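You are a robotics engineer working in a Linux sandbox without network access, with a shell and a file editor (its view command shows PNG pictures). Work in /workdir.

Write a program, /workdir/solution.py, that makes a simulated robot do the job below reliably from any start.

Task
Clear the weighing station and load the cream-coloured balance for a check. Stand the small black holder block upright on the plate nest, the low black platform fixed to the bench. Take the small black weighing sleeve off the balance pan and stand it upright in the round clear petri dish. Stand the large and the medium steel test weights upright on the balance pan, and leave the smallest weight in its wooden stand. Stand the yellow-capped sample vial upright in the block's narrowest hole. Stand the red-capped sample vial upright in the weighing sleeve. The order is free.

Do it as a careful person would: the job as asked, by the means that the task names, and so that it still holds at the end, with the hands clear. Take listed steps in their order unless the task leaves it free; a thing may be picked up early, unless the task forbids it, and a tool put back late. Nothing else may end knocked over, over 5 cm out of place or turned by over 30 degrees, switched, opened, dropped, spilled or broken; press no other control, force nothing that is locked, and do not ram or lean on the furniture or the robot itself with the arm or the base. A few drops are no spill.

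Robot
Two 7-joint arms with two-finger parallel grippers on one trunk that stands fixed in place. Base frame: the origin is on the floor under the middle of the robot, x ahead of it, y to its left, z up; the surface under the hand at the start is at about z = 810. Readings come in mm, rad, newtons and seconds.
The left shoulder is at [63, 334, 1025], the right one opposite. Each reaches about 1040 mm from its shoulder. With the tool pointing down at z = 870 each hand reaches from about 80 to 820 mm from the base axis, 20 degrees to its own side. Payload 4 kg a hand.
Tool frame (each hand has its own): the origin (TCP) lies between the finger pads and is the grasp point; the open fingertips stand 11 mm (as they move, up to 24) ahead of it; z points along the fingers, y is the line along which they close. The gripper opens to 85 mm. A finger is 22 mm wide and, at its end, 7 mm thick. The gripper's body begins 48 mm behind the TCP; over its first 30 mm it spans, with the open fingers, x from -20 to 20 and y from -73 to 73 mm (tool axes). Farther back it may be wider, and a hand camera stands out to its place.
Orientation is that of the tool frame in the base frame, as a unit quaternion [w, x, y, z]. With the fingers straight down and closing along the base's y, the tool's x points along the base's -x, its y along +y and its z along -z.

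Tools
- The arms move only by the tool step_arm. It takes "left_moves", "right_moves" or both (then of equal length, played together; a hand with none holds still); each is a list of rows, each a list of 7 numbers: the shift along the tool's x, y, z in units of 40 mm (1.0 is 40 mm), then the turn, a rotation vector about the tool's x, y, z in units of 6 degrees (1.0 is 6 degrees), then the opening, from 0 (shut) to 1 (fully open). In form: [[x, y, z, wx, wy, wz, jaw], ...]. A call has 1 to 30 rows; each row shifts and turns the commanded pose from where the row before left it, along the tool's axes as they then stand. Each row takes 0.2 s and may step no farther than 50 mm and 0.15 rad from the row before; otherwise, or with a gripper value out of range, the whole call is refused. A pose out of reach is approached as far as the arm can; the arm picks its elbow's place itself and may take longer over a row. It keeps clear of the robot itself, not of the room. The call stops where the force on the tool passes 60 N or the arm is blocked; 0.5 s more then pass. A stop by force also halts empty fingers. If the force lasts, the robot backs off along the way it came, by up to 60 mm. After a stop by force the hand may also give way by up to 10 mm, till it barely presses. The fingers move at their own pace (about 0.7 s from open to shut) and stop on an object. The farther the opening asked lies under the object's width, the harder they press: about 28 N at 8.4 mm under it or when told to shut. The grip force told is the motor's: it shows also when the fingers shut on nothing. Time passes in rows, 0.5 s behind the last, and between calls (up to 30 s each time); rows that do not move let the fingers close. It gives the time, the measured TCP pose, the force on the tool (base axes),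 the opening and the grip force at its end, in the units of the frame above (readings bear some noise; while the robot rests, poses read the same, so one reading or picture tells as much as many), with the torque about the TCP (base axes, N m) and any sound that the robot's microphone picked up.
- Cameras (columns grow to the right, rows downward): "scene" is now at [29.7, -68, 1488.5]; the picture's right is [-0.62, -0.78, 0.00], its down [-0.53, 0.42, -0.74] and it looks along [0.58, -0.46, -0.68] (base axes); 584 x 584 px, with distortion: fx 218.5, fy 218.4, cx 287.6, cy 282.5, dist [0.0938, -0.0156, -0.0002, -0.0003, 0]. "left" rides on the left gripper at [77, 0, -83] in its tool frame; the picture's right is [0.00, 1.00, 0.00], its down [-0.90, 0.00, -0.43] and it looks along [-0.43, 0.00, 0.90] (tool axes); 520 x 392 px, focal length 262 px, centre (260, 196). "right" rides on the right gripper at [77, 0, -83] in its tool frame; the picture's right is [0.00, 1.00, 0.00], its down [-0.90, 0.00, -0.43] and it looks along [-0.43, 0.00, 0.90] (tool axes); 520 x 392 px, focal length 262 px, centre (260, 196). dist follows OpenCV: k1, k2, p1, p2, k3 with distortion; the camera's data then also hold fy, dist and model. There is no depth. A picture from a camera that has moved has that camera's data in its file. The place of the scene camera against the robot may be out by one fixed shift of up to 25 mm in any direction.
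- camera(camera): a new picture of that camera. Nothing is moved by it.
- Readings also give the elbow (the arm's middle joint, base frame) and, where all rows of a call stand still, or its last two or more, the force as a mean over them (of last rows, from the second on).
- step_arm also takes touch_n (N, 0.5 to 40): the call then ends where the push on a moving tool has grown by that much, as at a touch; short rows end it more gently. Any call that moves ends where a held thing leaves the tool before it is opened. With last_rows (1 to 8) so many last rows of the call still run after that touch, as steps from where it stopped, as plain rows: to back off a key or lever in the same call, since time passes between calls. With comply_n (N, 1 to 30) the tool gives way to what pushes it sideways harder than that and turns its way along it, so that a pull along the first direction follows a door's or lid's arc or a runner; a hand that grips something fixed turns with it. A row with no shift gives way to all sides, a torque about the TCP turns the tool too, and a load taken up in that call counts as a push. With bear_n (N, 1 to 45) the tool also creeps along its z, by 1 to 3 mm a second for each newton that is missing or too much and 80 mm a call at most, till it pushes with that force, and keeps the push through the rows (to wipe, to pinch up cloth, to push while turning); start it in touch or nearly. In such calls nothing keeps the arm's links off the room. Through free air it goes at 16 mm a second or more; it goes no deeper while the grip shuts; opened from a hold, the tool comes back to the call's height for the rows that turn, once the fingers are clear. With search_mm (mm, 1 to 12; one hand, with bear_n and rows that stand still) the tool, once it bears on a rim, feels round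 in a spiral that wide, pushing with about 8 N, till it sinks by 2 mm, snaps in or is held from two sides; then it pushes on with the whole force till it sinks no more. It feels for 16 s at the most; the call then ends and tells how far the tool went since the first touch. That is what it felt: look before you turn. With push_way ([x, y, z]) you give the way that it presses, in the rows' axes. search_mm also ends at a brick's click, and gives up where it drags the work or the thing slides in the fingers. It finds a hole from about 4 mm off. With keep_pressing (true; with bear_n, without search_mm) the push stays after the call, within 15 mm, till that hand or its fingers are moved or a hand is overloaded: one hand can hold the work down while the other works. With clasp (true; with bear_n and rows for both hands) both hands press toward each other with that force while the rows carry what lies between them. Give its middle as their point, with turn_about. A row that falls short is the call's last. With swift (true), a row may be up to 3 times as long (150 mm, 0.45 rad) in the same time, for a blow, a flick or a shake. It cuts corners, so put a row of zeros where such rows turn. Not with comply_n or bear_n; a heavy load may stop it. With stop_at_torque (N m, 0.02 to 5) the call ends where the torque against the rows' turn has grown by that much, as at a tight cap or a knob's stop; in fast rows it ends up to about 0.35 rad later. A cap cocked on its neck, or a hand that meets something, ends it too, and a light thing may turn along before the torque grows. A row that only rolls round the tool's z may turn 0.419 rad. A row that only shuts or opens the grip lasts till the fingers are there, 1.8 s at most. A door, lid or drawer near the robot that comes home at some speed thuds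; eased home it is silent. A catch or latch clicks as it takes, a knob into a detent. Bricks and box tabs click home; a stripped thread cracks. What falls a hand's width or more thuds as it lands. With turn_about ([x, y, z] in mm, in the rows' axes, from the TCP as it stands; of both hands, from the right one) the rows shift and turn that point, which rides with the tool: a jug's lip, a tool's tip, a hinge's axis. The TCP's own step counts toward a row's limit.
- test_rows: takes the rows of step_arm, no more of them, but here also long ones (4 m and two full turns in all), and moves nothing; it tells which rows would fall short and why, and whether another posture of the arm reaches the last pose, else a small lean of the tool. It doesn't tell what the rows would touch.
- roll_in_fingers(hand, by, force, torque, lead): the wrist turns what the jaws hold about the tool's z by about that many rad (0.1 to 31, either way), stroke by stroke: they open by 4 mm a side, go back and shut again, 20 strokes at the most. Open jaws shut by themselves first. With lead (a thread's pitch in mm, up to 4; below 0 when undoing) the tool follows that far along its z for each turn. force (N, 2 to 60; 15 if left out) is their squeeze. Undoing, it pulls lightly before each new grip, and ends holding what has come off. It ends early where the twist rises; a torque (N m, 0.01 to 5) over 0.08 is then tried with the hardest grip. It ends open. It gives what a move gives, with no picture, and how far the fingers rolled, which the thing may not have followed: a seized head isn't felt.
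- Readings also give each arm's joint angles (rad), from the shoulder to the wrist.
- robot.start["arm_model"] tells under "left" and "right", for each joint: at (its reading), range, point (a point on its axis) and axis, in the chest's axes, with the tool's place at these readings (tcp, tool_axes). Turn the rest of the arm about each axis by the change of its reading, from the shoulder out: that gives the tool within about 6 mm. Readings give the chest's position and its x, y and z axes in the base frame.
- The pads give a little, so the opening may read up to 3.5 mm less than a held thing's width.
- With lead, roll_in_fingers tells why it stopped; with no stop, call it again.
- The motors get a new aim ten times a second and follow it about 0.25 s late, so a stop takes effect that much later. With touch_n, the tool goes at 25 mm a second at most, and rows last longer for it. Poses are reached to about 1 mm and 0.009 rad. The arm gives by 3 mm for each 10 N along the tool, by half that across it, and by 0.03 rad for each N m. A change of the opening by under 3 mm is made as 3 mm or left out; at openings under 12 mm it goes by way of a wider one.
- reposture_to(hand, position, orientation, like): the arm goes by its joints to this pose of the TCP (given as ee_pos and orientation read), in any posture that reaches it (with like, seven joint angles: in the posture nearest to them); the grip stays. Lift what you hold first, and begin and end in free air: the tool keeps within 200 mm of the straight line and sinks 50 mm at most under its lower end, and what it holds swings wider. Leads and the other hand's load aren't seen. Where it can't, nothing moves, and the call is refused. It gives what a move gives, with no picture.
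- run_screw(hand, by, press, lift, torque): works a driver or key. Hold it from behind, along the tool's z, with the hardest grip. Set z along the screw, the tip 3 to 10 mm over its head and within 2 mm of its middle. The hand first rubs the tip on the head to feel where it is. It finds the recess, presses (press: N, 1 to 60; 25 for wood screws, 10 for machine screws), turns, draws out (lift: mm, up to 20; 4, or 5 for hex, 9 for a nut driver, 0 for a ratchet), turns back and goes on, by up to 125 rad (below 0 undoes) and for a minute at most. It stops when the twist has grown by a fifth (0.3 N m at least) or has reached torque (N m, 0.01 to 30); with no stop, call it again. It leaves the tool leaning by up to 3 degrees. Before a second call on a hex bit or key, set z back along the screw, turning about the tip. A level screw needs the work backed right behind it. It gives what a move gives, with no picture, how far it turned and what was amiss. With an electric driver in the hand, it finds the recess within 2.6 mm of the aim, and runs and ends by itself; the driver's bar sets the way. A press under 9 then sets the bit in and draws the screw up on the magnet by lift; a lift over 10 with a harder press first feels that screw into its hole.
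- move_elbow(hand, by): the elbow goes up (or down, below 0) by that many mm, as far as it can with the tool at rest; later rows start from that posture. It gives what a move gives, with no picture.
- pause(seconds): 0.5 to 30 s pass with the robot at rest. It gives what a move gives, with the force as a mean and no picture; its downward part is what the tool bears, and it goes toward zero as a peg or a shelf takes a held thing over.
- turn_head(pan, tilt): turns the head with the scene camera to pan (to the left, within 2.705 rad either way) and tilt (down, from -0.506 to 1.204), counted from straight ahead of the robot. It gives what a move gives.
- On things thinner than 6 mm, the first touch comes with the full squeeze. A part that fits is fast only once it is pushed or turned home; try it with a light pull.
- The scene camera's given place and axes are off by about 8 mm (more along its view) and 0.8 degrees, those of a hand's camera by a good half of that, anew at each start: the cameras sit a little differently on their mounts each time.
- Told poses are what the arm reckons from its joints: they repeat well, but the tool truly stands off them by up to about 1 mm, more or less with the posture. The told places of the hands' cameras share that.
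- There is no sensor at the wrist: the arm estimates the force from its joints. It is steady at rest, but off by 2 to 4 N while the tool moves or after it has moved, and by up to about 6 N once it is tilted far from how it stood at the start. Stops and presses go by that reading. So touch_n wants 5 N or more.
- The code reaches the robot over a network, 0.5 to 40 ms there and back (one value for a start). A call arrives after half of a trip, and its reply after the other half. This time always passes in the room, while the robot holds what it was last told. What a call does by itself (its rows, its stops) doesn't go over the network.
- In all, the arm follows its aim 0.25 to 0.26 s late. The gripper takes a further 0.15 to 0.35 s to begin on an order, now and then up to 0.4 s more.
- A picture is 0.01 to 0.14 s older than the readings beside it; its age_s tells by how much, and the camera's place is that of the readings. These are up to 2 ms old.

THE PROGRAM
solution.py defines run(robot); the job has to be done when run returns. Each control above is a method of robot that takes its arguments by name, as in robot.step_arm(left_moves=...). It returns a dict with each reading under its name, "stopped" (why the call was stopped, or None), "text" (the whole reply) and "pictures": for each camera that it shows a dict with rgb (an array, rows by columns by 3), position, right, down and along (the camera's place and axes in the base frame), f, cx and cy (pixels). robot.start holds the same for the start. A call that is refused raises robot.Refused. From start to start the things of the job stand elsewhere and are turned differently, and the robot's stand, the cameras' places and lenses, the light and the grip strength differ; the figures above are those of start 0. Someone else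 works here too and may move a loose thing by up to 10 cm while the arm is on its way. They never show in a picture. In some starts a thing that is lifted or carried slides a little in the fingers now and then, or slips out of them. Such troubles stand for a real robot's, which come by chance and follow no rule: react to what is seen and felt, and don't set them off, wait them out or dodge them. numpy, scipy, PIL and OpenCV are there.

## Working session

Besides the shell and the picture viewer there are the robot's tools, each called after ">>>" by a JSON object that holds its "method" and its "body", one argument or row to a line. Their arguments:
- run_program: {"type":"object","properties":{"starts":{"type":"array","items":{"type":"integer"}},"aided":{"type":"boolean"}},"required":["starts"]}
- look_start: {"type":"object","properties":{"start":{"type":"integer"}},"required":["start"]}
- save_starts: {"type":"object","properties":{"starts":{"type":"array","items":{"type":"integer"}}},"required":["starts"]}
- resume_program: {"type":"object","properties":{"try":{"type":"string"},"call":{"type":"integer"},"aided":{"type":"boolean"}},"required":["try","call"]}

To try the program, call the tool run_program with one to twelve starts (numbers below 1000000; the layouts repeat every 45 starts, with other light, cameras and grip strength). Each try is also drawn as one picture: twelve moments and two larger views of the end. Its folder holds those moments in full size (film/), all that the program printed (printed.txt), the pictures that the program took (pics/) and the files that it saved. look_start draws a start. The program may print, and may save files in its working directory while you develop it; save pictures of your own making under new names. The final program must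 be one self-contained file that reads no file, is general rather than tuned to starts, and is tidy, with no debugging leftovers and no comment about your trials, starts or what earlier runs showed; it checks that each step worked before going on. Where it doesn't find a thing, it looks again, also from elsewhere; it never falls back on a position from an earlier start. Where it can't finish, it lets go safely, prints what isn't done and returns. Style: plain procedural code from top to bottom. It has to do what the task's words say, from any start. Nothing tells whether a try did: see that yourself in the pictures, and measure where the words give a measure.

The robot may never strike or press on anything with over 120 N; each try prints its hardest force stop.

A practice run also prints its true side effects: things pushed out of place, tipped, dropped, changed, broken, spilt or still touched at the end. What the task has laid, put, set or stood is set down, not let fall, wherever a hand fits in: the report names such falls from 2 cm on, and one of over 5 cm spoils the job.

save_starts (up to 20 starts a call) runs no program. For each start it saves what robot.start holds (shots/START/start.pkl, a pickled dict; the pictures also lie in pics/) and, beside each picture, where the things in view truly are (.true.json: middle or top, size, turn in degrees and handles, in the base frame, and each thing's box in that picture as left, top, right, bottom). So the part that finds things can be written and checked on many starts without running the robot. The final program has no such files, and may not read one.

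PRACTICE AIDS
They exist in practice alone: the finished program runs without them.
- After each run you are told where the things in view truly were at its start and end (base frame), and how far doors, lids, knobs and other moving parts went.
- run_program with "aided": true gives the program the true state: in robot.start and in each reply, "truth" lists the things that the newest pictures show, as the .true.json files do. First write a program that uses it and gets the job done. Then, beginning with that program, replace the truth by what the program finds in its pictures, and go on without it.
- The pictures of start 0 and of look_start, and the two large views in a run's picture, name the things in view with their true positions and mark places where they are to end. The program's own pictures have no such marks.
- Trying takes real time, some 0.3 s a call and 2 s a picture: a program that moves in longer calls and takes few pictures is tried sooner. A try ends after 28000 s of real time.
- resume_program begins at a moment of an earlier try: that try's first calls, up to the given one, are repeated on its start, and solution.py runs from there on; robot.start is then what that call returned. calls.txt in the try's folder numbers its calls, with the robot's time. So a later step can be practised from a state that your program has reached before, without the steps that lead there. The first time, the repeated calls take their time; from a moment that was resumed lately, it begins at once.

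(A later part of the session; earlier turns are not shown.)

```bash
cd /workdir; cat src/70_find.py src/80_search.py
```

```text
# ---------------------------------------------------------------- outlines and matching them to pictures

GREY, RED, YELLOW = 0, 1, 2
DARKER, EITHER, LIGHTER, THIN, GLINT = -1, 0, 1, 2, 3


def ring(radius, z, count, layer, inside, centre=(0, 0), arc=180, facing=0, weight=1.0, flank=False):
    """Outline rows (x, y, z, normal x, normal y, layer, look of the inner side, weight, on the flank)."""
    angles = np.radians(facing + arc * ((np.arange(count) + 0.5) * 2 / count - 1))
    return [[centre[0] + radius * c, centre[1] + radius * s, z, c, s, layer, inside, weight, flank]
            for c, s in zip(np.cos(angles), np.sin(angles))]


def edge(start, end, z, count, layer, inside, weight=1.0):
    """A straight outline with its inner side on the left."""
    dx, dy = unit(np.subtract(end, start))
    return [[*point, z, dy, -dx, layer, inside, weight, False] for point in np.linspace(start, end, 2 * count + 1)[1::2]]


def box(x0, x1, y0, y1, z, count, layer, inside, weight=1.0):
    corners = [(x0, y0), (x1, y0), (x1, y1), (x0, y1), (x0, y0)]
    return [row for start, end in zip(corners, corners[1:]) for row in edge(start, end, z, count, layer, inside, weight)]


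def flanks(radius, low, high, count, layer, inside):
    """The two sides of an upright cylinder that is seen from +x."""
    return [[0, side * radius, z, 0, side, layer, inside, 1.0, True] for z in np.linspace(low, high, count) for side in (-1, 1)]


def vial_outline(colour):
    rows = ring(3.2, 46, 10, colour, DARKER) + ring(6.6, 46, 12, colour, LIGHTER, arc=100, facing=180) + ring(6.6, 40.4, 7, colour, LIGHTER, arc=75)
    return rows + (ring(3.2, 46, 6, GREY, LIGHTER) if colour == RED else ring(6.6, 46, 12, GREY, LIGHTER))


def weight_outline(radius, height):
    return (ring(0.88 * radius, 0.955 * height, 18, GREY, GLINT, arc=125, facing=180)
            + ring(0.88 * radius, 0.955 * height, 6, GREY, EITHER, arc=55) + ring(0.98 * radius, 0.71 * height, 8, GREY, GLINT, arc=80)
            + ring(radius, 0, 6, GREY, DARKER, arc=80, flank=True) + flanks(radius, 2, 0.5 * height, 4, GREY, DARKER))


OUTLINES = {name: np.array(rows, np.float32) for name, rows in {
    "block": (ring(8.0, 51.0, 14, GREY, DARKER, NARROW_HOLE) + ring(10.8, 51.0, 16, GREY, DARKER, (7.5, -7.2))
              + ring(4.1, 51.0, 8, GREY, DARKER, (14.0, 14.8)) + ring(4.1, 51.0, 8, GREY, DARKER, (-12.7, -13.4))
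              + box(-22.8, 22.8, -25.3, 25.3, 52.0, 6, GREY, EITHER)),
    "sleeve": (ring(8.6, 21.2, 24, GREY, DARKER) + ring(12.3, 0.5, 12, GREY, EITHER, arc=110)
               + flanks(9.75, 8, 18, 3, GREY, DARKER)),
    "filled sleeve": (ring(8.2, 22, 10, GREY, LIGHTER, arc=60) + ring(12.3, 0.5, 12, GREY, EITHER, arc=100)
                      + flanks(9.75, 6, 20, 5, GREY, DARKER)),
    "large weight": weight_outline(11, 39),
    "medium weight": weight_outline(9, 30),
    "yellow vial": vial_outline(YELLOW),
    "red vial": vial_outline(RED),
    "dish": ring(43.4, 13.4, 32, GREY, THIN) + ring(44.0, 4.0, 16, GREY, THIN),
    "bench": (box(109, 214, -295, -190, BENCH_Z, 5, YELLOW, LIGHTER) + box(118, 205, -286, -199, BENCH_Z, 5, YELLOW, DARKER)
              + box(255.5, 335.5, 431, 495, PAN_Z, 4, GREY, DARKER)
              + edge((226, 397), (360, 397), 856, 8, GREY, LIGHTER) + edge((360, 531), (226, 531), 856, 8, GREY, LIGHTER)
              + ring(6, NEST_Z, 6, GREY, LIGHTER, (14, 14)) + ring(6, NEST_Z, 6, GREY, LIGHTER, (-14, -14))),
}.items()}
ROUND = [name for name in OUTLINES if name not in ("block", "bench") and "lying" not in name]


def match(views, name, places, spread=0.0, masked=True):
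    """How well the outline fits the pictures at each place (x, y, z, turn): about 0 for not at all, 1 at best."""
    outline = OUTLINES[name]
    layer, inside, weight, flank = outline[:, 5:].T
    count = len(outline)
    used = np.unique(layer).astype(int)
    total, support = np.zeros(len(places)), np.zeros(len(places))
    for view in views:
        eye, axes = camera_of(view)
        tops = places[:, :3] + [0, 0, outline[:, 2].max()]
        depth = (tops - eye) @ axes[:, 2]
        rows = np.arange(len(places))
        if name != "bench":
            uv = pixels(view, eye, axes, tops)
            rows = rows[(depth > 60) & (abs(uv - view["centre"]) < view["centre"] + 10).all(1)]
            rows = rows[~hidden(eye, tops[rows])]
        else:
            depth = np.full(len(places), 1.15 * (eye[2] - BENCH_Z))
        if not len(rows):
            continue
        blur = np.clip(0.55 * spread * view["f"] / np.median(depth[rows]), 0.5, 4)
        layers = cv2.GaussianBlur(layers_of(view), (0, 0), blur)
        for chunk in np.array_split(rows, 1 + len(rows) // 8000):
            ray = eye - places[chunk, :3]
            turn = np.arctan2(ray[:, 1], ray[:, 0]) if name in ROUND else np.radians(places[chunk, 3])
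            c, s = np.cos(turn)[:, None], np.sin(turn)[:, None]
            basis = np.stack([c * axes[0] + s * axes[1], c * axes[1] - s * axes[0], 0 * c + axes[2]], -1).astype(np.float32)
            middle = basis @ outline[:, :3].T - (ray @ axes)[:, :, None].astype(np.float32)
            reach = np.maximum(spread, 1.2 * depth[chunk] / view["f"]).astype(np.float32)
            outward = basis[:, :, :2] @ outline[:, 3:5].T * reach[:, None, None]
            seen = np.concatenate([middle - outward, middle + outward, middle], 2)
            u, v = (np.float32(view["centre"][i]) + np.float32(view["f"]) * seen[:, i] / np.maximum(seen[:, 2], 1) for i in (0, 1))
            values = cv2.remap(layers, u, v, cv2.INTER_LINEAR)[:, np.arange(3 * count), np.tile(layer, 3).astype(int)]
            inner, outer, on = values[:, :count], values[:, count:2 * count], values[:, 2 * count:]
            step = np.select([inside == THIN, inside == GLINT, inside == EITHER],
                             [3 * abs(on - (inner + outer) / 2) - abs(inner - outer) / 2, np.maximum(inner, on) - outer, abs(inner - outer)],
                             inside * (inner - outer))
            area = open_area(view) if masked else np.ones_like(open_area(view))
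            free = cv2.remap(area, u[:, count:2 * count].copy(), v[:, count:2 * count].copy(), cv2.INTER_NEAREST)
            slant = np.clip((np.hypot(ray[:, 0], ray[:, 1]) / abs(ray[:, 2]) - 0.1) / 0.25, 0, 1)
            shown = free * weight * np.where(flank, slant[:, None], 1)
            total[chunk] += (shown * step / (abs(step) + 0.2)).sum(1) / weight.sum()
            support[chunk] += shown.sum(1) / weight.sum()
    return total / (support + 0.25)


def climb(views, name, place, steps, masked=True):
    """Improve a place by trying its neighbours at ever smaller distances; `steps` are the first ones."""
    steps = np.array(steps, float)
    offsets = np.array(np.meshgrid(*[[-2, -1, 0, 1, 2] if step else [0] for step in steps])).reshape(4, -1).T
    while True:
        places = place + offsets * steps
        scores = match(views, name, places, 0.8 * steps[0], masked)
        place = places[scores.argmax()]
        if steps[0] < 0.15:
            return place, scores.max()
        steps /= 2


def best_near(views, name, place, reach, masked=True):
    """The best place within `reach` of the given one, and its score."""
    offsets = np.arange(-reach, reach + 0.1, 1.0)
    turns = [0] if name in ROUND else np.arange(-9, 10, 3.0)
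    places = place + np.array(np.meshgrid(offsets, offsets, [0], turns)).reshape(4, -1).T
    best = places[match(views, name, places, 0.8, masked).argmax()]
    return climb(views, name, best, [0.5, 0.5, 0, 0 if name in ROUND else 1.5], masked)


def find_tape(views):
    """The middle and the turn of the square of yellow tape, from a plan of the bench top."""
    x, y = np.meshgrid(np.arange(0, 1600, 3.0), np.arange(-1400, 1400, 3.0))
    floor = np.dstack([x, y, np.full_like(x, BENCH_Z)])
    total, support = 0, 0.3
    for view in views:
        uv = pixels(view, *camera_of(view), floor)
        yellow = cv2.morphologyEx(cv2.GaussianBlur(layers_of(view)[..., YELLOW], (0, 0), 0.8), cv2.MORPH_TOPHAT, np.ones((15, 15)))
        free = sample(open_area(view), uv)
        total, support = total + free * np.minimum(sample(yellow, uv), 0.35), support + free
    plan, best = (total / support).astype(np.float32), (-np.inf, None)
    cells = np.dstack(np.meshgrid(*[np.arange(-90, 91, 3.0)] * 2))
    for turn in np.arange(0, 90, 3.0):
        out = abs(abs(turned(cells, -turn)).max(-1) - 48)
        kernel = (out < 4) / (out < 4).sum() - (abs(out - 12) < 4) / (abs(out - 12) < 4).sum()
        _, score, _, (column, row) = cv2.minMaxLoc(cv2.filter2D(plan, -1, kernel))
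        if score > best[0]:
            best = (score, np.array([x[row, column], y[row, column], turn]))
    return best[1]


def fit_bench(views):
    """The bench frame (x, y, turn) that fits the pictures best, and its score."""
    tape = find_tape(views)
    turns = (tape[2] + np.arange(0, 360, 90)[:, None] + np.arange(-5, 5.1, 0.4)).ravel()
    places = np.array([[*(tape[:2] - turned([161.5, -242.5], turn)), 0, turn] for turn in turns])
    place, score = climb(views, "bench", places[match(views, "bench", places, 4).argmax()], [2.4, 2.4, 0, 0.3])
    return np.array([place[0], place[1], wrap(place[3])]), score


# ---------------------------------------------------------------- finding the loose things

# The least score at which an outline counts as seen.
LEAST = {"block": 0.25, "dish": 0.18, "large weight": 0.24, "medium weight": 0.24, "sleeve": 0.34, "filled sleeve": 0.38,
         "red vial": 0.2, "yellow vial": 0.18}
RIVAL = {"large weight": "medium weight", "medium weight": "large weight"}

# In the bench frame: the corners of the area searched, points that cover it, and places that are easily hidden.
WORK_AREA = np.array([[-166, -300], [480, 588]])
SURVEY = [(-70, 500), (-40, 330), (-70, 150), (-40, -60), (130, -130), (300, -80), (340, 110), (150, 100),
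          (140, 290), (330, 290), (280, 470), (110, 540)]
NOOKS = [(40, 565), (170, 500), (45, 435), (-80, 500), (30, 150), (-50, 120), (140, 380), (300, 560), (420, 330), (420, 60)]


def middle_of(name, thing):
    return corners_of(name, thing).mean(0)


def outline_of(name, thing):
    vial = state["things"].get("red vial")
    if thing["lying"]:
        return "lying " + name
    if name == "sleeve" and vial and not vial["lying"] and apart(vial["at"], thing["at"]) < 5:
        return "filled sleeve"
    return name


def measure(name, thing, views, reach=7, masked=True):
    """How surely the views show the thing near this place (1 is just enough), and where exactly."""
    outline = outline_of(name, thing)
    place, score = best_near(views, outline, np.r_[thing["at"], thing["turn"]], reach, masked)
    return score / LEAST[outline], dict(thing, at=place[:3], turn=place[3])


def forget(name):
    if name in state["things"]:
        state["lost"][name] = state["things"].pop(name)["at"]


def track(name, views):
    """Update a thing's place from the views, or count it as lost if they don't show it there."""
    sureness, thing = measure(name, state["things"][name], views)
    if sureness < 1:
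        forget(name)
        return False
    state["things"][name] = thing
    return True


def resting_spots(name, centre, radius, step):
    """A grid of points around the centre on which the thing could rest."""
    offsets = np.arange(-radius, radius + 0.1, step)
    spots = np.column_stack([a.ravel() for a in np.meshgrid(offsets, offsets)])
    spots = spots[apart(spots, [0, 0]) <= radius] + centre[:2]
    spots = surface_under(spots[((to_bench(spots) > WORK_AREA[0]) & (to_bench(spots) < WORK_AREA[1])).all(1)])
    for other, thing in state["things"].items():
        if "dish" not in (name, other):
            spots = spots[apart(spots, thing["at"]) > 0.7 * (SHAPES[name]["radius"] + SHAPES[other]["radius"])]
    return spots[np.isfinite(spots[:, 2])]


def guesses(name, views, centre, radius, lying):
    """The few places around the centre where the thing's outline fits best."""
    outline = "lying " + name if lying else name
    step, turns = (3.0, [0]) if outline in ROUND else (4.0, np.arange(0, 360, 15.0))
    spots = resting_spots(name, centre, radius, step)
    if outline not in OUTLINES or not len(spots):
        return []
    places = np.column_stack([np.repeat(spots, len(turns), 0), np.tile(turns, len(spots))])
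    scores, found = match(views, outline, places, 0.8 * step), []
    for _ in range(5):
        best = places[scores.argmax()]
        found.append(dict(at=best[:3], turn=best[3], lying=lying))
        scores[(apart(places, best) < 15) & (abs(wrap(places[:, 3] - best[3])) < 40)] = -1
    return found


def judge(name, thing, views, reach):
    """As measure, but less sure of a weight that looks more like the other one."""
    sureness, thing = measure(name, thing, views, reach)
    if name in RIVAL and RIVAL[name] not in state["things"]:
        sureness -= 2 * max(measure(RIVAL[name], thing, views, 5)[0] - sureness, 0)
    return sureness, thing


def identify(name, views, centre, radius, postures=(False, True)):
    """Seek a thing around the centre in the views, and take a closer look at what seems to be it."""
    things = state["things"]
    options = [thing for lying in postures for thing in guesses(name, views, centre, radius, lying)]
    if "vial" in name and HOLDERS[name][0] in things:
        options.append(dict(at=seat(name), turn=0.0, lying=False))
    if name == "sleeve" and "red vial" in things:
        options.append(dict(things["red vial"], at=surface_under(things["red vial"]["at"][None])[0]))
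    options = sorted((judge(name, thing, views, 3) for thing in options), key=lambda option: -option[0])
    for sureness, thing in options[:2]:
        if 0.85 < sureness < 2:
            closer = look_at(middle_of(name, thing), 170, 2)
            sureness, thing = judge(name, thing, closer or views, 7)
        if sureness > 1.15:
            things[name] = thing
            state["lost"].pop(name, None)
            return


def missing():
    return [name for name in SHAPES if name in state["lost"]]


def search_around(point, names):
    views = look_at(point, 260, 2)
    for name in names:
        identify(name, views, point, 150)


def survey():
    return [view for x, y in SURVEY for view in look_at(from_bench([x, y, BENCH_Z + 20]), 300)]


def identify_all(views, postures):
    for name in missing():
        identify(name, views, from_bench(WORK_AREA.mean(0)), 560, postures)


def search_nooks():
    for x, y in NOOKS + SURVEY:
        if missing():
            search_around(from_bench([x, y, BENCH_Z + 20]), missing())
    state["lost"].clear()


def find_lost():
    """Look for lost things where they were last, then all over the bench, then into every nook."""
    for name in missing():
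        search_around(state["lost"][name] + [0, 0, 15], [name])
    if missing():
        identify_all(survey(), (False, True))
    search_nooks()


def find_bench():
    """Find the station from above with one hand's camera, and with the other's if that fails."""
    views = []
    for hand in ("right", "left") if state["robot"].start["head pan, tilt"][0] < 0.3 else ("left", "right"):
        state["parked"][hand] = False
        for direction in (45, 5, -35):
            swing(hand, high_pose(hand, direction * SIDE[hand], 620, 40))
            views.append(look(hand))
        calibrate(hand)
        state["bench"], score = fit_bench(views)
        if score > 0.24:
            return True
        park(hand)
    return False


def find_everything():
    views = survey()
    for hand in SIDE:
        calibrate(hand)
    place, _ = climb(views, "bench", np.insert(state["bench"], 2, 0), [1.6, 1.6, 0, 0.2])
    state["bench"] = place[[0, 1, 3]]
    identify_all(views, (False,))
    search_nooks()
```

```bash
cd /workdir; cat src/90_job.py; cat dev/wrap.py dev/build.sh
```

```text
# ---------------------------------------------------------------- picking up and setting down

def first_free(hand, pose, offsets, gap):
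    """The pose shifted by the first of the offsets (up, back) that leaves the arm some ease and room."""
    options = np.array([shifted(pose, up, back) for up, back in offsets])
    good = (strain(hand, options) < 0.97) & (clearance(hand, options, gap, load=load_of(hand)) > 7)
    return options[good.argmax() if good.any() else -1]


def headroom(name, thing, pose):
    """How far the hand must rise from the pose for its fingers to be well over the thing."""
    tilt = np.radians(pose[4])
    tips = pose[2] - FINGER_LENGTH * np.cos(tilt) - FINGER_HALF * abs(np.sin(tilt))
    return corners_of(name, thing)[:, 2].max() + 10 - tips


def let_go(hand, gap, rise):
    set_fingers(hand, gap)
    state["held"] = None
    move(hand, shifted(pose_now(hand), rise), step=10)


def pick_up(name, plan):
    """Close in on the thing, looking again on the way, and grip it; True if it is in the hand."""
    hand, pick, planned = plan["hand"], plan["pick"], state["things"][name]
    over, views = headroom(name, planned, pick), []
    start = first_free(hand, pick, [(over + 45, 45), (over + 45, 0), (over + 25, 30), (over + 15, 0), (over, 0)], plan["gap"])
    set_fingers(hand, plan["gap"])
    if not travel(hand, start):
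        return False
    for _ in range(2):
        views.append(look(hand))
        if not (track(name, views[-1:]) and track(name, views)):
            return False
        thing = state["things"][name]
        heading = plan["pick"][3] + thing["turn"] - planned["turn"]
        pick = poses_holding(hand, thing["at"], [heading], pick[4], plan["hold"])[0]
        if not move(hand, shifted(pick, over), step=20, rest=1):
            return False
    if not move(hand, pick, step=4, rest=1, touch_n=12):
        move(hand, shifted(pose_now(hand), over), step=10)
        forget(name)
        return False
    set_fingers(hand, 0.0)
    if abs(finger_gap(hand) - SHAPES[name]["width"]) > 6:
        let_go(hand, plan["gap"], over)
        forget(name)
        return False
    at, axes = tool_frame(hand)
    plan["place_hold"] = (plan["place_hold"] + (thing["at"] - at) @ axes - plan["hold"]) * [1, 0, 1]
    state["held"] = dict(name=name, hand=hand, load=(corners_of(name, thing) - at) @ axes, turn=thing["turn"] - heading)
    del state["things"][name]
    move(hand, shifted(pose_now(hand), 15), step=5)
    return True


def touch_down(hand, level, force=6):
    """Go down toward the level until the load twice meets something at one height."""
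    goal, last = shifted(pose_now(hand), level - pose_now(hand)[2]), np.inf
    for _ in range(5):
        move(hand, goal, step=1.5, touch_n=force)
        height = pose_now(hand)[2]
        if not state["reading"]["stopped"] or last - height < 1.2 or not still_held(hand):
            return
        last = height
        move(hand, shifted(pose_now(hand), 2.5))


def stir_in(hand, rim):
    """Sink a vial slowly on a small helix, so that it slips off the hole's chamfer; True if it went in."""
    if not (move(hand, shifted(rim, 12), step=1.5, touch_n=6) and move_exactly(hand, shifted(rim, 12))):
        return False
    angles = np.radians(60 * np.arange(60))
    path = rim[:3] + np.column_stack([1.6 * np.cos(angles), 1.6 * np.sin(angles), np.linspace(12, -4.5, 60)])
    path[-1, :2] = rim[:2]
    at, axes = tool_frame(hand)
    return play(hand, [np.r_[step @ axes / 40, 0, 0, 0] for step in np.diff([at, *path], axis=0)], touch_n=6)


def aim_at_holder(name, plan):
    """Look at the holder and at a vial in the fingers, and correct the plan; False if the holder is gone."""
    view = look(plan["hand"])
    if not (still_held(plan["hand"]) and track(HOLDERS[name][0], [view])):
        return False
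    if "vial" in name:
        vial = dict(at=view["at"] + view["axes"] @ plan["place_hold"], turn=0.0, lying=False)
        sureness, vial = measure(name, vial, [view], masked=False)
        if sureness > 1:
            plan["place_hold"] = (vial["at"] - view["at"]) @ view["axes"]
    plan["target"] = seat(name)
    return True


def bring_over(name, plan, depth):
    """Bring the load over its target; the pose at which it should rest there, or None."""
    hand, place = plan["hand"], plan["place"]
    if plan["final"] and name in HOLDERS:
        offsets = [(depth + up, share * (15 + 1.3 * place[4])) for share in (1, 0.7, 0.4) for up in (28, 50, 75)]
        if not (travel(hand, first_free(hand, place, offsets, finger_gap(hand))) and aim_at_holder(name, plan)):
            return None
    place = poses_holding(hand, plan["target"], [place[3]], plan["place_tilt"], plan["place_hold"])[0]
    over = first_free(hand, place, [(depth + 28, 0), (depth + 16, 0)], finger_gap(hand))
    return place if travel(hand, over) and move_exactly(hand, over) and still_held(hand) else None


def lower_load(name, plan):
    """Lower the load onto its target, a vial into its hole; True once it rests there."""
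    hand, depth = plan["hand"], HOLDERS[name][2] if plan["final"] and name in HOLDERS else 0
    for ahead in (0, 0, 1.8, -1.8):
        place = bring_over(name, plan, depth)
        if place is None:
            return False
        if not depth or stir_in(hand, shifted(place, depth, ahead)):
            touch_down(hand, place[2] - 10)
            if depth and pose_now(hand)[2] > place[2] + 5:
                touch_down(hand, place[2] - 10, 12)
            if not depth or pose_now(hand)[2] < place[2] + 14:
                return still_held(hand)
        elif still_held(hand):
            slid = pose_now(hand)[2] - place[2] - depth - 0.4
            plan["place_hold"] = plan["place_hold"] - np.array([0, 0, slid]) @ tool_frame(hand)[1]
        if not (still_held(hand) and move(hand, shifted(pose_now(hand), 20), step=4)):
            return False
    return False


def set_down(name, plan):
    """Carry the load to the plan's target, let go once it rests there, and see that it stands."""
    hand = plan["hand"]
    if lower_load(name, plan):
        thing = dict(at=plan["target"], turn=state["held"]["turn"] + plan["place"][3], lying=plan["lying"])
        let_go(hand, plan["gap"], max(headroom(name, thing, pose_now(hand)), 10))
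        state["things"][name] = thing
        views = [look(hand)]
        track(name, views)
        if plan["final"] and name in ("sleeve", "yellow vial"):
            track(HOLDERS[name][0], views)


def carry(name, plan):
    """Move one thing as planned; if it can't be set down there, stand it on a free spot of the bench."""
    hand, origin = plan["hand"], state["things"][name]["at"]
    state["tries"][name] += 1
    if not pick_up(name, plan):
        state["failed"].append(dict(hand=hand, pose=plan["pick"]))
        return
    if still_held(hand):
        set_down(name, plan)
    if state["held"] and still_held(hand):
        state["failed"].append(dict(hand=hand, pose=plan["place"]))
        spots = [spot for spot in free_spots(name, pose_now(hand)) if all(apart(spot, at) > 160 for at in state["lost"].values())]
        for spot in spots[:12] + [origin]:
            aside = best_place(name, [dict(plan, final=False)], [spot])
            if np.isfinite(aside["cost"]) and state["held"] and still_held(hand):
                set_down(name, aside)
    if state["held"]:
        if still_held(hand):
            touch_down(hand, BENCH_Z)
            let_go(hand, plan["gap"], 50)
        else:
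            let_go(hand, 0.0, 40)
        state["lost"][name] = np.r_[pose_now(hand)[:2], BENCH_Z]


# ---------------------------------------------------------------- the job

def begin(robot):
    """Raise and park both arms, and learn from their first pictures how the hand cameras sit."""
    state.clear()
    state.update({"robot": robot, "reading": robot.start, "bench": None, "things": {}, "lost": dict.fromkeys(SHAPES),
                  "held": None, "failed": [], "tries": dict.fromkeys(SHAPES, 0), "heading": {}, "gap": dict.fromkeys(SIDE, OPEN),
                  "parked": dict.fromkeys(SIDE, False), "mount": {}, "finger views": {"left": [], "right": []}})
    for hand in SIDE:
        view_of(hand, robot.start["pictures"][hand])
        spin = np.degrees(robot.start[hand + "_joint angles"][6])
        state["heading"][hand] = bearing(hand, tool_frame(hand)[0]) - SIDE[hand] * spin
    for hand in SIDE:
        move(hand, high_pose(hand, bearing(hand, pose_now(hand))))
        look(hand)
        park(hand)
        look(hand)
        calibrate(hand)


def check_work():
    """Look at every thing again from two sides; what isn't where it should be counts as lost."""
    things = state["things"]
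    for names in (("dish", "red vial", "sleeve"), ("block", "yellow vial"), ("large weight", "medium weight")):
        placed = [name for name in names if in_place(name)]
        views = look_at(np.mean([middle_of(name, things[name]) for name in placed], 0), 190, 2) if placed else []
        for name in placed if views else []:
            track(name, views)


def run(robot):
    begin(robot)
    if not find_bench():
        print("Nothing is done: the weighing station was not found.")
        return
    find_everything()
    checked = False
    for _ in range(40):
        name, plan = next_carry()
        if name:
            carry(name, plan)
        elif checked:
            break
        else:
            check_work()
        checked = not name
        find_lost()
    for hand in SIDE:
        park(hand)
    undone = [name + (" is not in its place" if name in state["things"] else " was not found") for name in SHAPES if not in_place(name)]
    print("Not done: " + "; ".join(undone) + "." if undone else "Everything is in its place.")


# ======================= development wrapper
import pickle, time, traceback, types
LOG = open("log.txt", "w"); SHOTS = []; TRUTH = {}
def fmt(a):
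    if isinstance(a, (np.ndarray, list, tuple)) and len(a) and not isinstance(a[0], (str, dict)): return str(np.round(np.array(a, float), 1).tolist()).replace(" ", "")
    if isinstance(a, (float, np.floating)): return "%.2f" % a
    return str(a)
def note(*a):
    print("## t%.0f p%d" % (state["reading"]["time"], len(SHOTS) - 1), *[fmt(x) for x in a], file=LOG, flush=True)
def spy(robot):
    n = [0]
    def hook(name):
        def call(**k):
            n[0] += 1
            try: r = getattr(robot, name)(**k)
            except robot.Refused as e:
                print(n[0], name, "REFUSED", e, file=LOG, flush=True); raise
            if name == "camera":
                SHOTS.append(dict(call=n[0], truth=r.get("truth"), cam=k["camera"]))
                return r
            if name == "pause": return r
            h = k.get("hand") or ("left" if "left_moves" in k else "right")
            rows = k.get(h + "_moves")
            if rows is None or any(any(x[:6]) for x in rows) or len(rows) > 1 or r["stopped"]:
                extra = [l for l in r["text"].split("\n") if not l.startswith(("time", "left", "right", "chest", "head"))]
                print(n[0], name[:4], h[0], len(rows or []), "t%.1f" % r["time"], fmt(r[h + "_ee_pos"]), "F", fmt(r[h + "_contact_force"]), "gap", r[h + "_finger_gap"], r[h + "_grip_force"],
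                      "q", fmt(r[h + "_joint angles"]), (r["stopped"] or "")[:110], " | ".join(l for l in extra if not l.startswith("stopped"))[:200], file=LOG, flush=True)
            return r
        return call
    return types.SimpleNamespace(start=robot.start, Refused=robot.Refused, **{m: hook(m) for m in ("step_arm", "camera", "pause", "reposture_to", "move_elbow", "test_rows")})
_look = look
def look(hand):
    v = _look(hand); SHOTS[-1].update({k: x for k, x in v.items() if k != "rgb"}); v["truth"] = SHOTS[-1]["truth"]; v["index"] = len(SHOTS) - 1
    SHOTS[-1]["time"] = state["reading"]["time"]; SHOTS[-1]["held"] = state["held"] and state["held"]["name"]
    return v
KEY = {'block': 'vial holder block', 'sleeve': 'weighing sleeve', 'large weight': 'hundred gram test weight', 'medium weight': 'fifty gram test weight', 'red vial': 'sample vial', 'yellow vial': 'sample vial', 'dish': 'petri dish'}
def err(name, thing, views):
    c = [t for t in views[-1].get("truth") or [] if t["name"] == KEY[name]]
    if not c: return ""
    m = middle_of(name, thing); t = min(c, key=lambda t: apart(t.get("centre", t.get("top")), m))
    return "err" + fmt(m[:2] - np.array(t.get("centre", t.get("top"))[:2])) + (" tilt %s" % t["tilt"] if t.get("tilt") else "") + (" dturn %.1f" % wrap(thing["turn"] - t["yaw"]) if name == "block" else "")
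def traced(fn, before=None, after=None):
    f = globals()[fn]
    def g(*a, **k):
        if before: note(">", fn, *before(*a, **k))
        r = f(*a, **k)
        if after: note("<", fn, *after(r, *a, **k))
        return r
    globals()[fn] = g
_measure = measure
def measure(name, thing, views, reach=7, masked=True):
    s, t = _measure(name, thing, views, reach, masked)
    if reach == 7 or s > 0.85 and reach == 3: note("  measure", outline_of(name, t), "views", len(views), "r", reach, "sure", s, "bench", to_bench(t["at"]), "shift", t["at"][:2] - thing["at"][:2], err(name, t, views), "" if masked else "in hand")
    return s, t
traced("carry", lambda n, p: (n, p["hand"], "pick", p["pick"], "place", p["place"], "cost", p["cost"], "final", p["final"], "gap", p["gap"]))
traced("pick_up", None, lambda r, n, p: (r, finger_gap(p["hand"])))
traced("set_down", None, lambda r, n, p: (n, "held", bool(state["held"]), finger_gap(p["hand"])))
traced("touch_down", None, lambda r, h, l, *a: (pose_now(h)[2] - l - 10,))
traced("stir_in", None, lambda r, h, rim: (r, pose_now(h)[2] - rim[2]))
traced("forget", lambda n: (n,))
traced("identify", None, lambda r, n, *a: (n, n in state["things"]))
traced("fit_bench", None, lambda r, v: r)
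traced("check_work", lambda: ())
traced("straighten_arm", lambda h: (h,))
traced("search_around", lambda p, n: (to_bench(p), n))
_travel, _route = travel, route
def travel(hand, goal):
    r = _travel(hand, goal)
    if not r: note("TRAVEL FAILED", hand, goal, pose_now(hand))
    return r
def route(hand, start, goal, gap, load=None):
    r = _route(hand, start, goal, gap, load)
    if r is None: note("NO ROUTE", hand, start, goal)
    return r
_run = run
def run(robot):
    t = time.time()
    try: _run(spy(robot))
    except Exception: traceback.print_exc(); traceback.print_exc(file=LOG)
    keep = [{k: x for k, x in s.items() if k in ("call", "truth", "hand", "f", "centre", "at", "axes", "gap", "held", "time", "load")} for s in SHOTS]
    pickle.dump(dict(shots=keep, bench=state["bench"], mount=state["mount"], truth0=robot.start.get("truth")), open("shots.pkl", "wb"))
    print("sim %.0f s, cpu %.0f s, %d pictures, tries %s" % (state["reading"]["time"], time.process_time(), len(SHOTS), "".join(map(str, state["tries"].values()))))
#!/bin/bash
cd /workdir
if [ "$1" = final ]; then cat src/[1-9]*.py > solution.py
else cat src/[1-9]*.py dev/wrap.py $1 > solution.py; fi
python3 -c "import ast;ast.parse(open('/workdir/solution.py').read())"
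```

```bash
cd /workdir; dev/build.sh; cat dev/lying.py dev/exp_lay.py dev/off.py; cat dev/lg
```

```text
exec(open('/workdir/dev/off.py').read())
import re
def cases():
    """(name, truth dict, views) for each thing laid down"""
    for d in sorted(glob.glob('/workdir/runs/015_start*')):
        V=setup(d)
        for l in open(d+'/log.txt'):
            m=re.match(r'## t\d+ p(\d+) laid (.*?) (\{.*)',l)
            if m:
                i=int(m[1]); t=eval(m[3]); W=V[i:i+7]
                t=min([x for x in W[2]['truth'] if x['name']==t['name']],key=lambda x:apart(x.get('centre',x.get('top')),t.get('centre',t.get('top'))))
                yield d,m[2],t,W,V
def crop(v,p,half=36,size=200,g=.65):
    eye,axes=camera_of(v); c=pixels(v,eye,axes,p); k=size/2/(half*v['f']/((p-eye)@axes[:,2]))
    im=cv2.warpAffine(v['rgb'],np.array([[k,0,size/2-k*c[0]],[0,k,size/2-k*c[1]]]),(size,size),flags=cv2.INTER_CUBIC); return (255*(im/255.)**g).astype(np.uint8)
if __name__=='__main__':
    R={}
    for d,n,t,W,V in cases():
        p=np.array(t.get('centre',t.get('top')),float)
        R.setdefault(n,[]).extend(crop(W[i],p,50 if n=='block' else 30) for i in (1,2,4))
    mont([im for n in R for im in (R[n]+[np.zeros((200,200,3),np.uint8)]*9)[:9]],9,'/tmp/m.png')

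def _run(robot):
    begin(robot); find_bench(); find_everything(); rng = np.random.default_rng(int(abs(state["bench"][0])))
    spots = from_bench([[x, y, BENCH_Z] for x in (-90, 30, 150, 270) for y in (60, 170, 280, 370)])
    for name in ("sleeve", "red vial", "yellow vial", "large weight", "medium weight", "block"):
        if name not in state["things"]: continue
        G = [dict(g, place_tilt=g["tilt"] - 90, final=False) for g in picks(name, state["things"][name]) if 54 <= g["tilt"] <= 70]
        if not G: continue
        r, hh = SHAPES[name]["radius"], SHAPES[name]["height"]
        for g in G: g["place_hold"] = g["hold"] + axes_of(0, g["tilt"]).T @ [0, 0, hh / 2] + axes_of(0, g["place_tilt"]).T @ [0, 0, -r - 12]
        free = free_spots(name, from_bench([100, 280, 0])); plan = best_place(name, G, list(free[rng.permutation(min(len(free), 14))[:4]]))
        if not np.isfinite(plan["cost"]) or not pick_up(name, plan): note("skip", name); continue
        h = plan["hand"]
        if not travel(h, shifted(plan["place"], 25)): note("no way", name)
        touch_down(h, plan["place"][2] - 30); set_fingers(h, plan["gap"]); state["held"] = None; move(h, shifted(pose_now(h), 35), step=8)
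        v = look(h); t = min([t for t in v["truth"] if t["name"] == KEY[name]], key=lambda t: apart(t.get("centre", t.get("top")), v["at"]))
        note("laid", name, t); p = np.array(t.get("centre", t.get("top")), float)
        state["things"][name] = dict(at=np.r_[p[:2], BENCH_Z], turn=0, lying=True)
        V = look_at(p, 170, 4); look_at(p, 260, 2)

    survey()
import sys,time; sys.path.insert(0,'/workdir/dev')
from data import *
from mont import mont
exec(''.join(open(f).read() for f in sorted(glob.glob('/workdir/src/[1-8]*.py'))))
np.set_printoptions(suppress=True,precision=2,linewidth=200)
NAMES = {"vial holder block": "block", "weighing sleeve": "sleeve", "petri dish": "dish", "hundred gram test weight": "large weight", "fifty gram test weight": "medium weight"}
def truth_of(v):
    if 'T' in v: return v['T']
    out={}
    for t in v['truth'] or []:
        n=NAMES.get(t['name']); p=np.array(t.get('centre',t.get('top',[0,0,0])),float)
        if t['name']=='sample vial':
            b=to_bench(p)
            if b[1]<-185 and b[0]<-80: continue
            uv=pixels(v,*camera_of(v),p+[0,0,20*(t.get('tilt',0)<45)])
            if not(12<uv[0]<508 and 12<uv[1]<380): continue
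            w=12 if t.get('tilt',0)>45 else 7
            pa=layers_of(v)[max(int(uv[1])-w,0):int(uv[1])+w+1,max(int(uv[0])-w,0):int(uv[0])+w+1]; pa=pa-np.median(layers_of(v)[::9,::9],(0,1))
            r,y=np.percentile(pa[...,1],85),np.percentile(pa[...,2],85)
            if max(r,y)<.12: continue
            n='red vial' if r>y else 'yellow vial'
        if n:
            z=t['foot_top_z'][0] if 'foot_top_z' in t else p[2]-(3 if n=='sleeve' else 4)
            out[n]=np.r_[p[:2],z,t['yaw'],t.get('tilt',0)]
    v['T']=out
    return out
def setup(d):
    D=load(d); state.clear(); V=D['shots']
    state.update({'bench':D['bench'],'mount':{},'things':{},'held':None,'failed':[],'parked':{'left':False,'right':False},'finger views':{},'D':D})
    for h in SIDE:
        rgb=np.ascontiguousarray(cv2.imread(f'{d}/pics/000_{h}.png')[:,:,::-1])
        state['finger views'][h]=[dict(hand=h,rgb=rgb,gap=85.2,f=V[0]['f'],centre=V[0]['centre'])]+[v for v in V[:18] if v['hand']==h and v['gap']>84.6]; calibrate(h)
    for v in V:
        if 'load' not in v:
            v['load']=None
            c=[t for t in v['truth'] if v['held'] and t['name']==KEY[v['held']]]
            if c:
                t=min(c,key=lambda t:np.linalg.norm(np.array(t.get('centre',t.get('top')))-v['at'])); p=t.get('centre',t.get('top'))
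                v['load']=(corners_of(v['held'],dict(at=np.r_[p[:2],t.get('foot_top_z',[p[2]-3])[0]],turn=t['yaw'],lying=False))-v['at'])@v['axes']
    return V
def overlay(v,name,place,half=40,size=256,g=.7,dots=True):
    eye,axes=camera_of(v); o=OUTLINES[name]; p=np.array(place[:3]); turn=np.degrees(np.arctan2(*(eye-p)[1::-1])) if name in ROUND else place[3]
    P=turned(o[:,:3],turn)+p; uv=pixels(v,eye,axes,P); c=uv.mean(0); k=size/2/(half*v['f']/((P.mean(0)-eye)@axes[:,2]))
    im=cv2.warpAffine(v['rgb'],np.array([[k,0,size/2-k*c[0]],[0,k,size/2-k*c[1]]]),(size,size),flags=cv2.INTER_CUBIC); im=(255*(im/255.)**g).astype(np.uint8)
    for q,r in zip((uv-c)*k+size/2,o) if dots else []: cv2.circle(im,tuple(int(round(a*4)) for a in q),4,{-1:(0,160,255),0:(0,255,0),1:(255,60,255),2:(255,255,0),3:(255,0,0)}[int(r[6])],-1,cv2.LINE_AA,2)
    return im
#!/bin/bash
# lg run from to : log lines between call numbers
awk -v a=$2 -v b=$3 '{ if ($1 ~ /^[0-9]+$/) n=$1; if (n>=a && n<=b) print }' $1/log.txt | grep -vE '^(left|right)_' | sed 's/q \[[^]]*\]//; s/stopped in row/STOP/; s/(\(right\|left\) hand): //; s/the force on the tool changed.*/touch/' | cut -c1-${4:-200}
```

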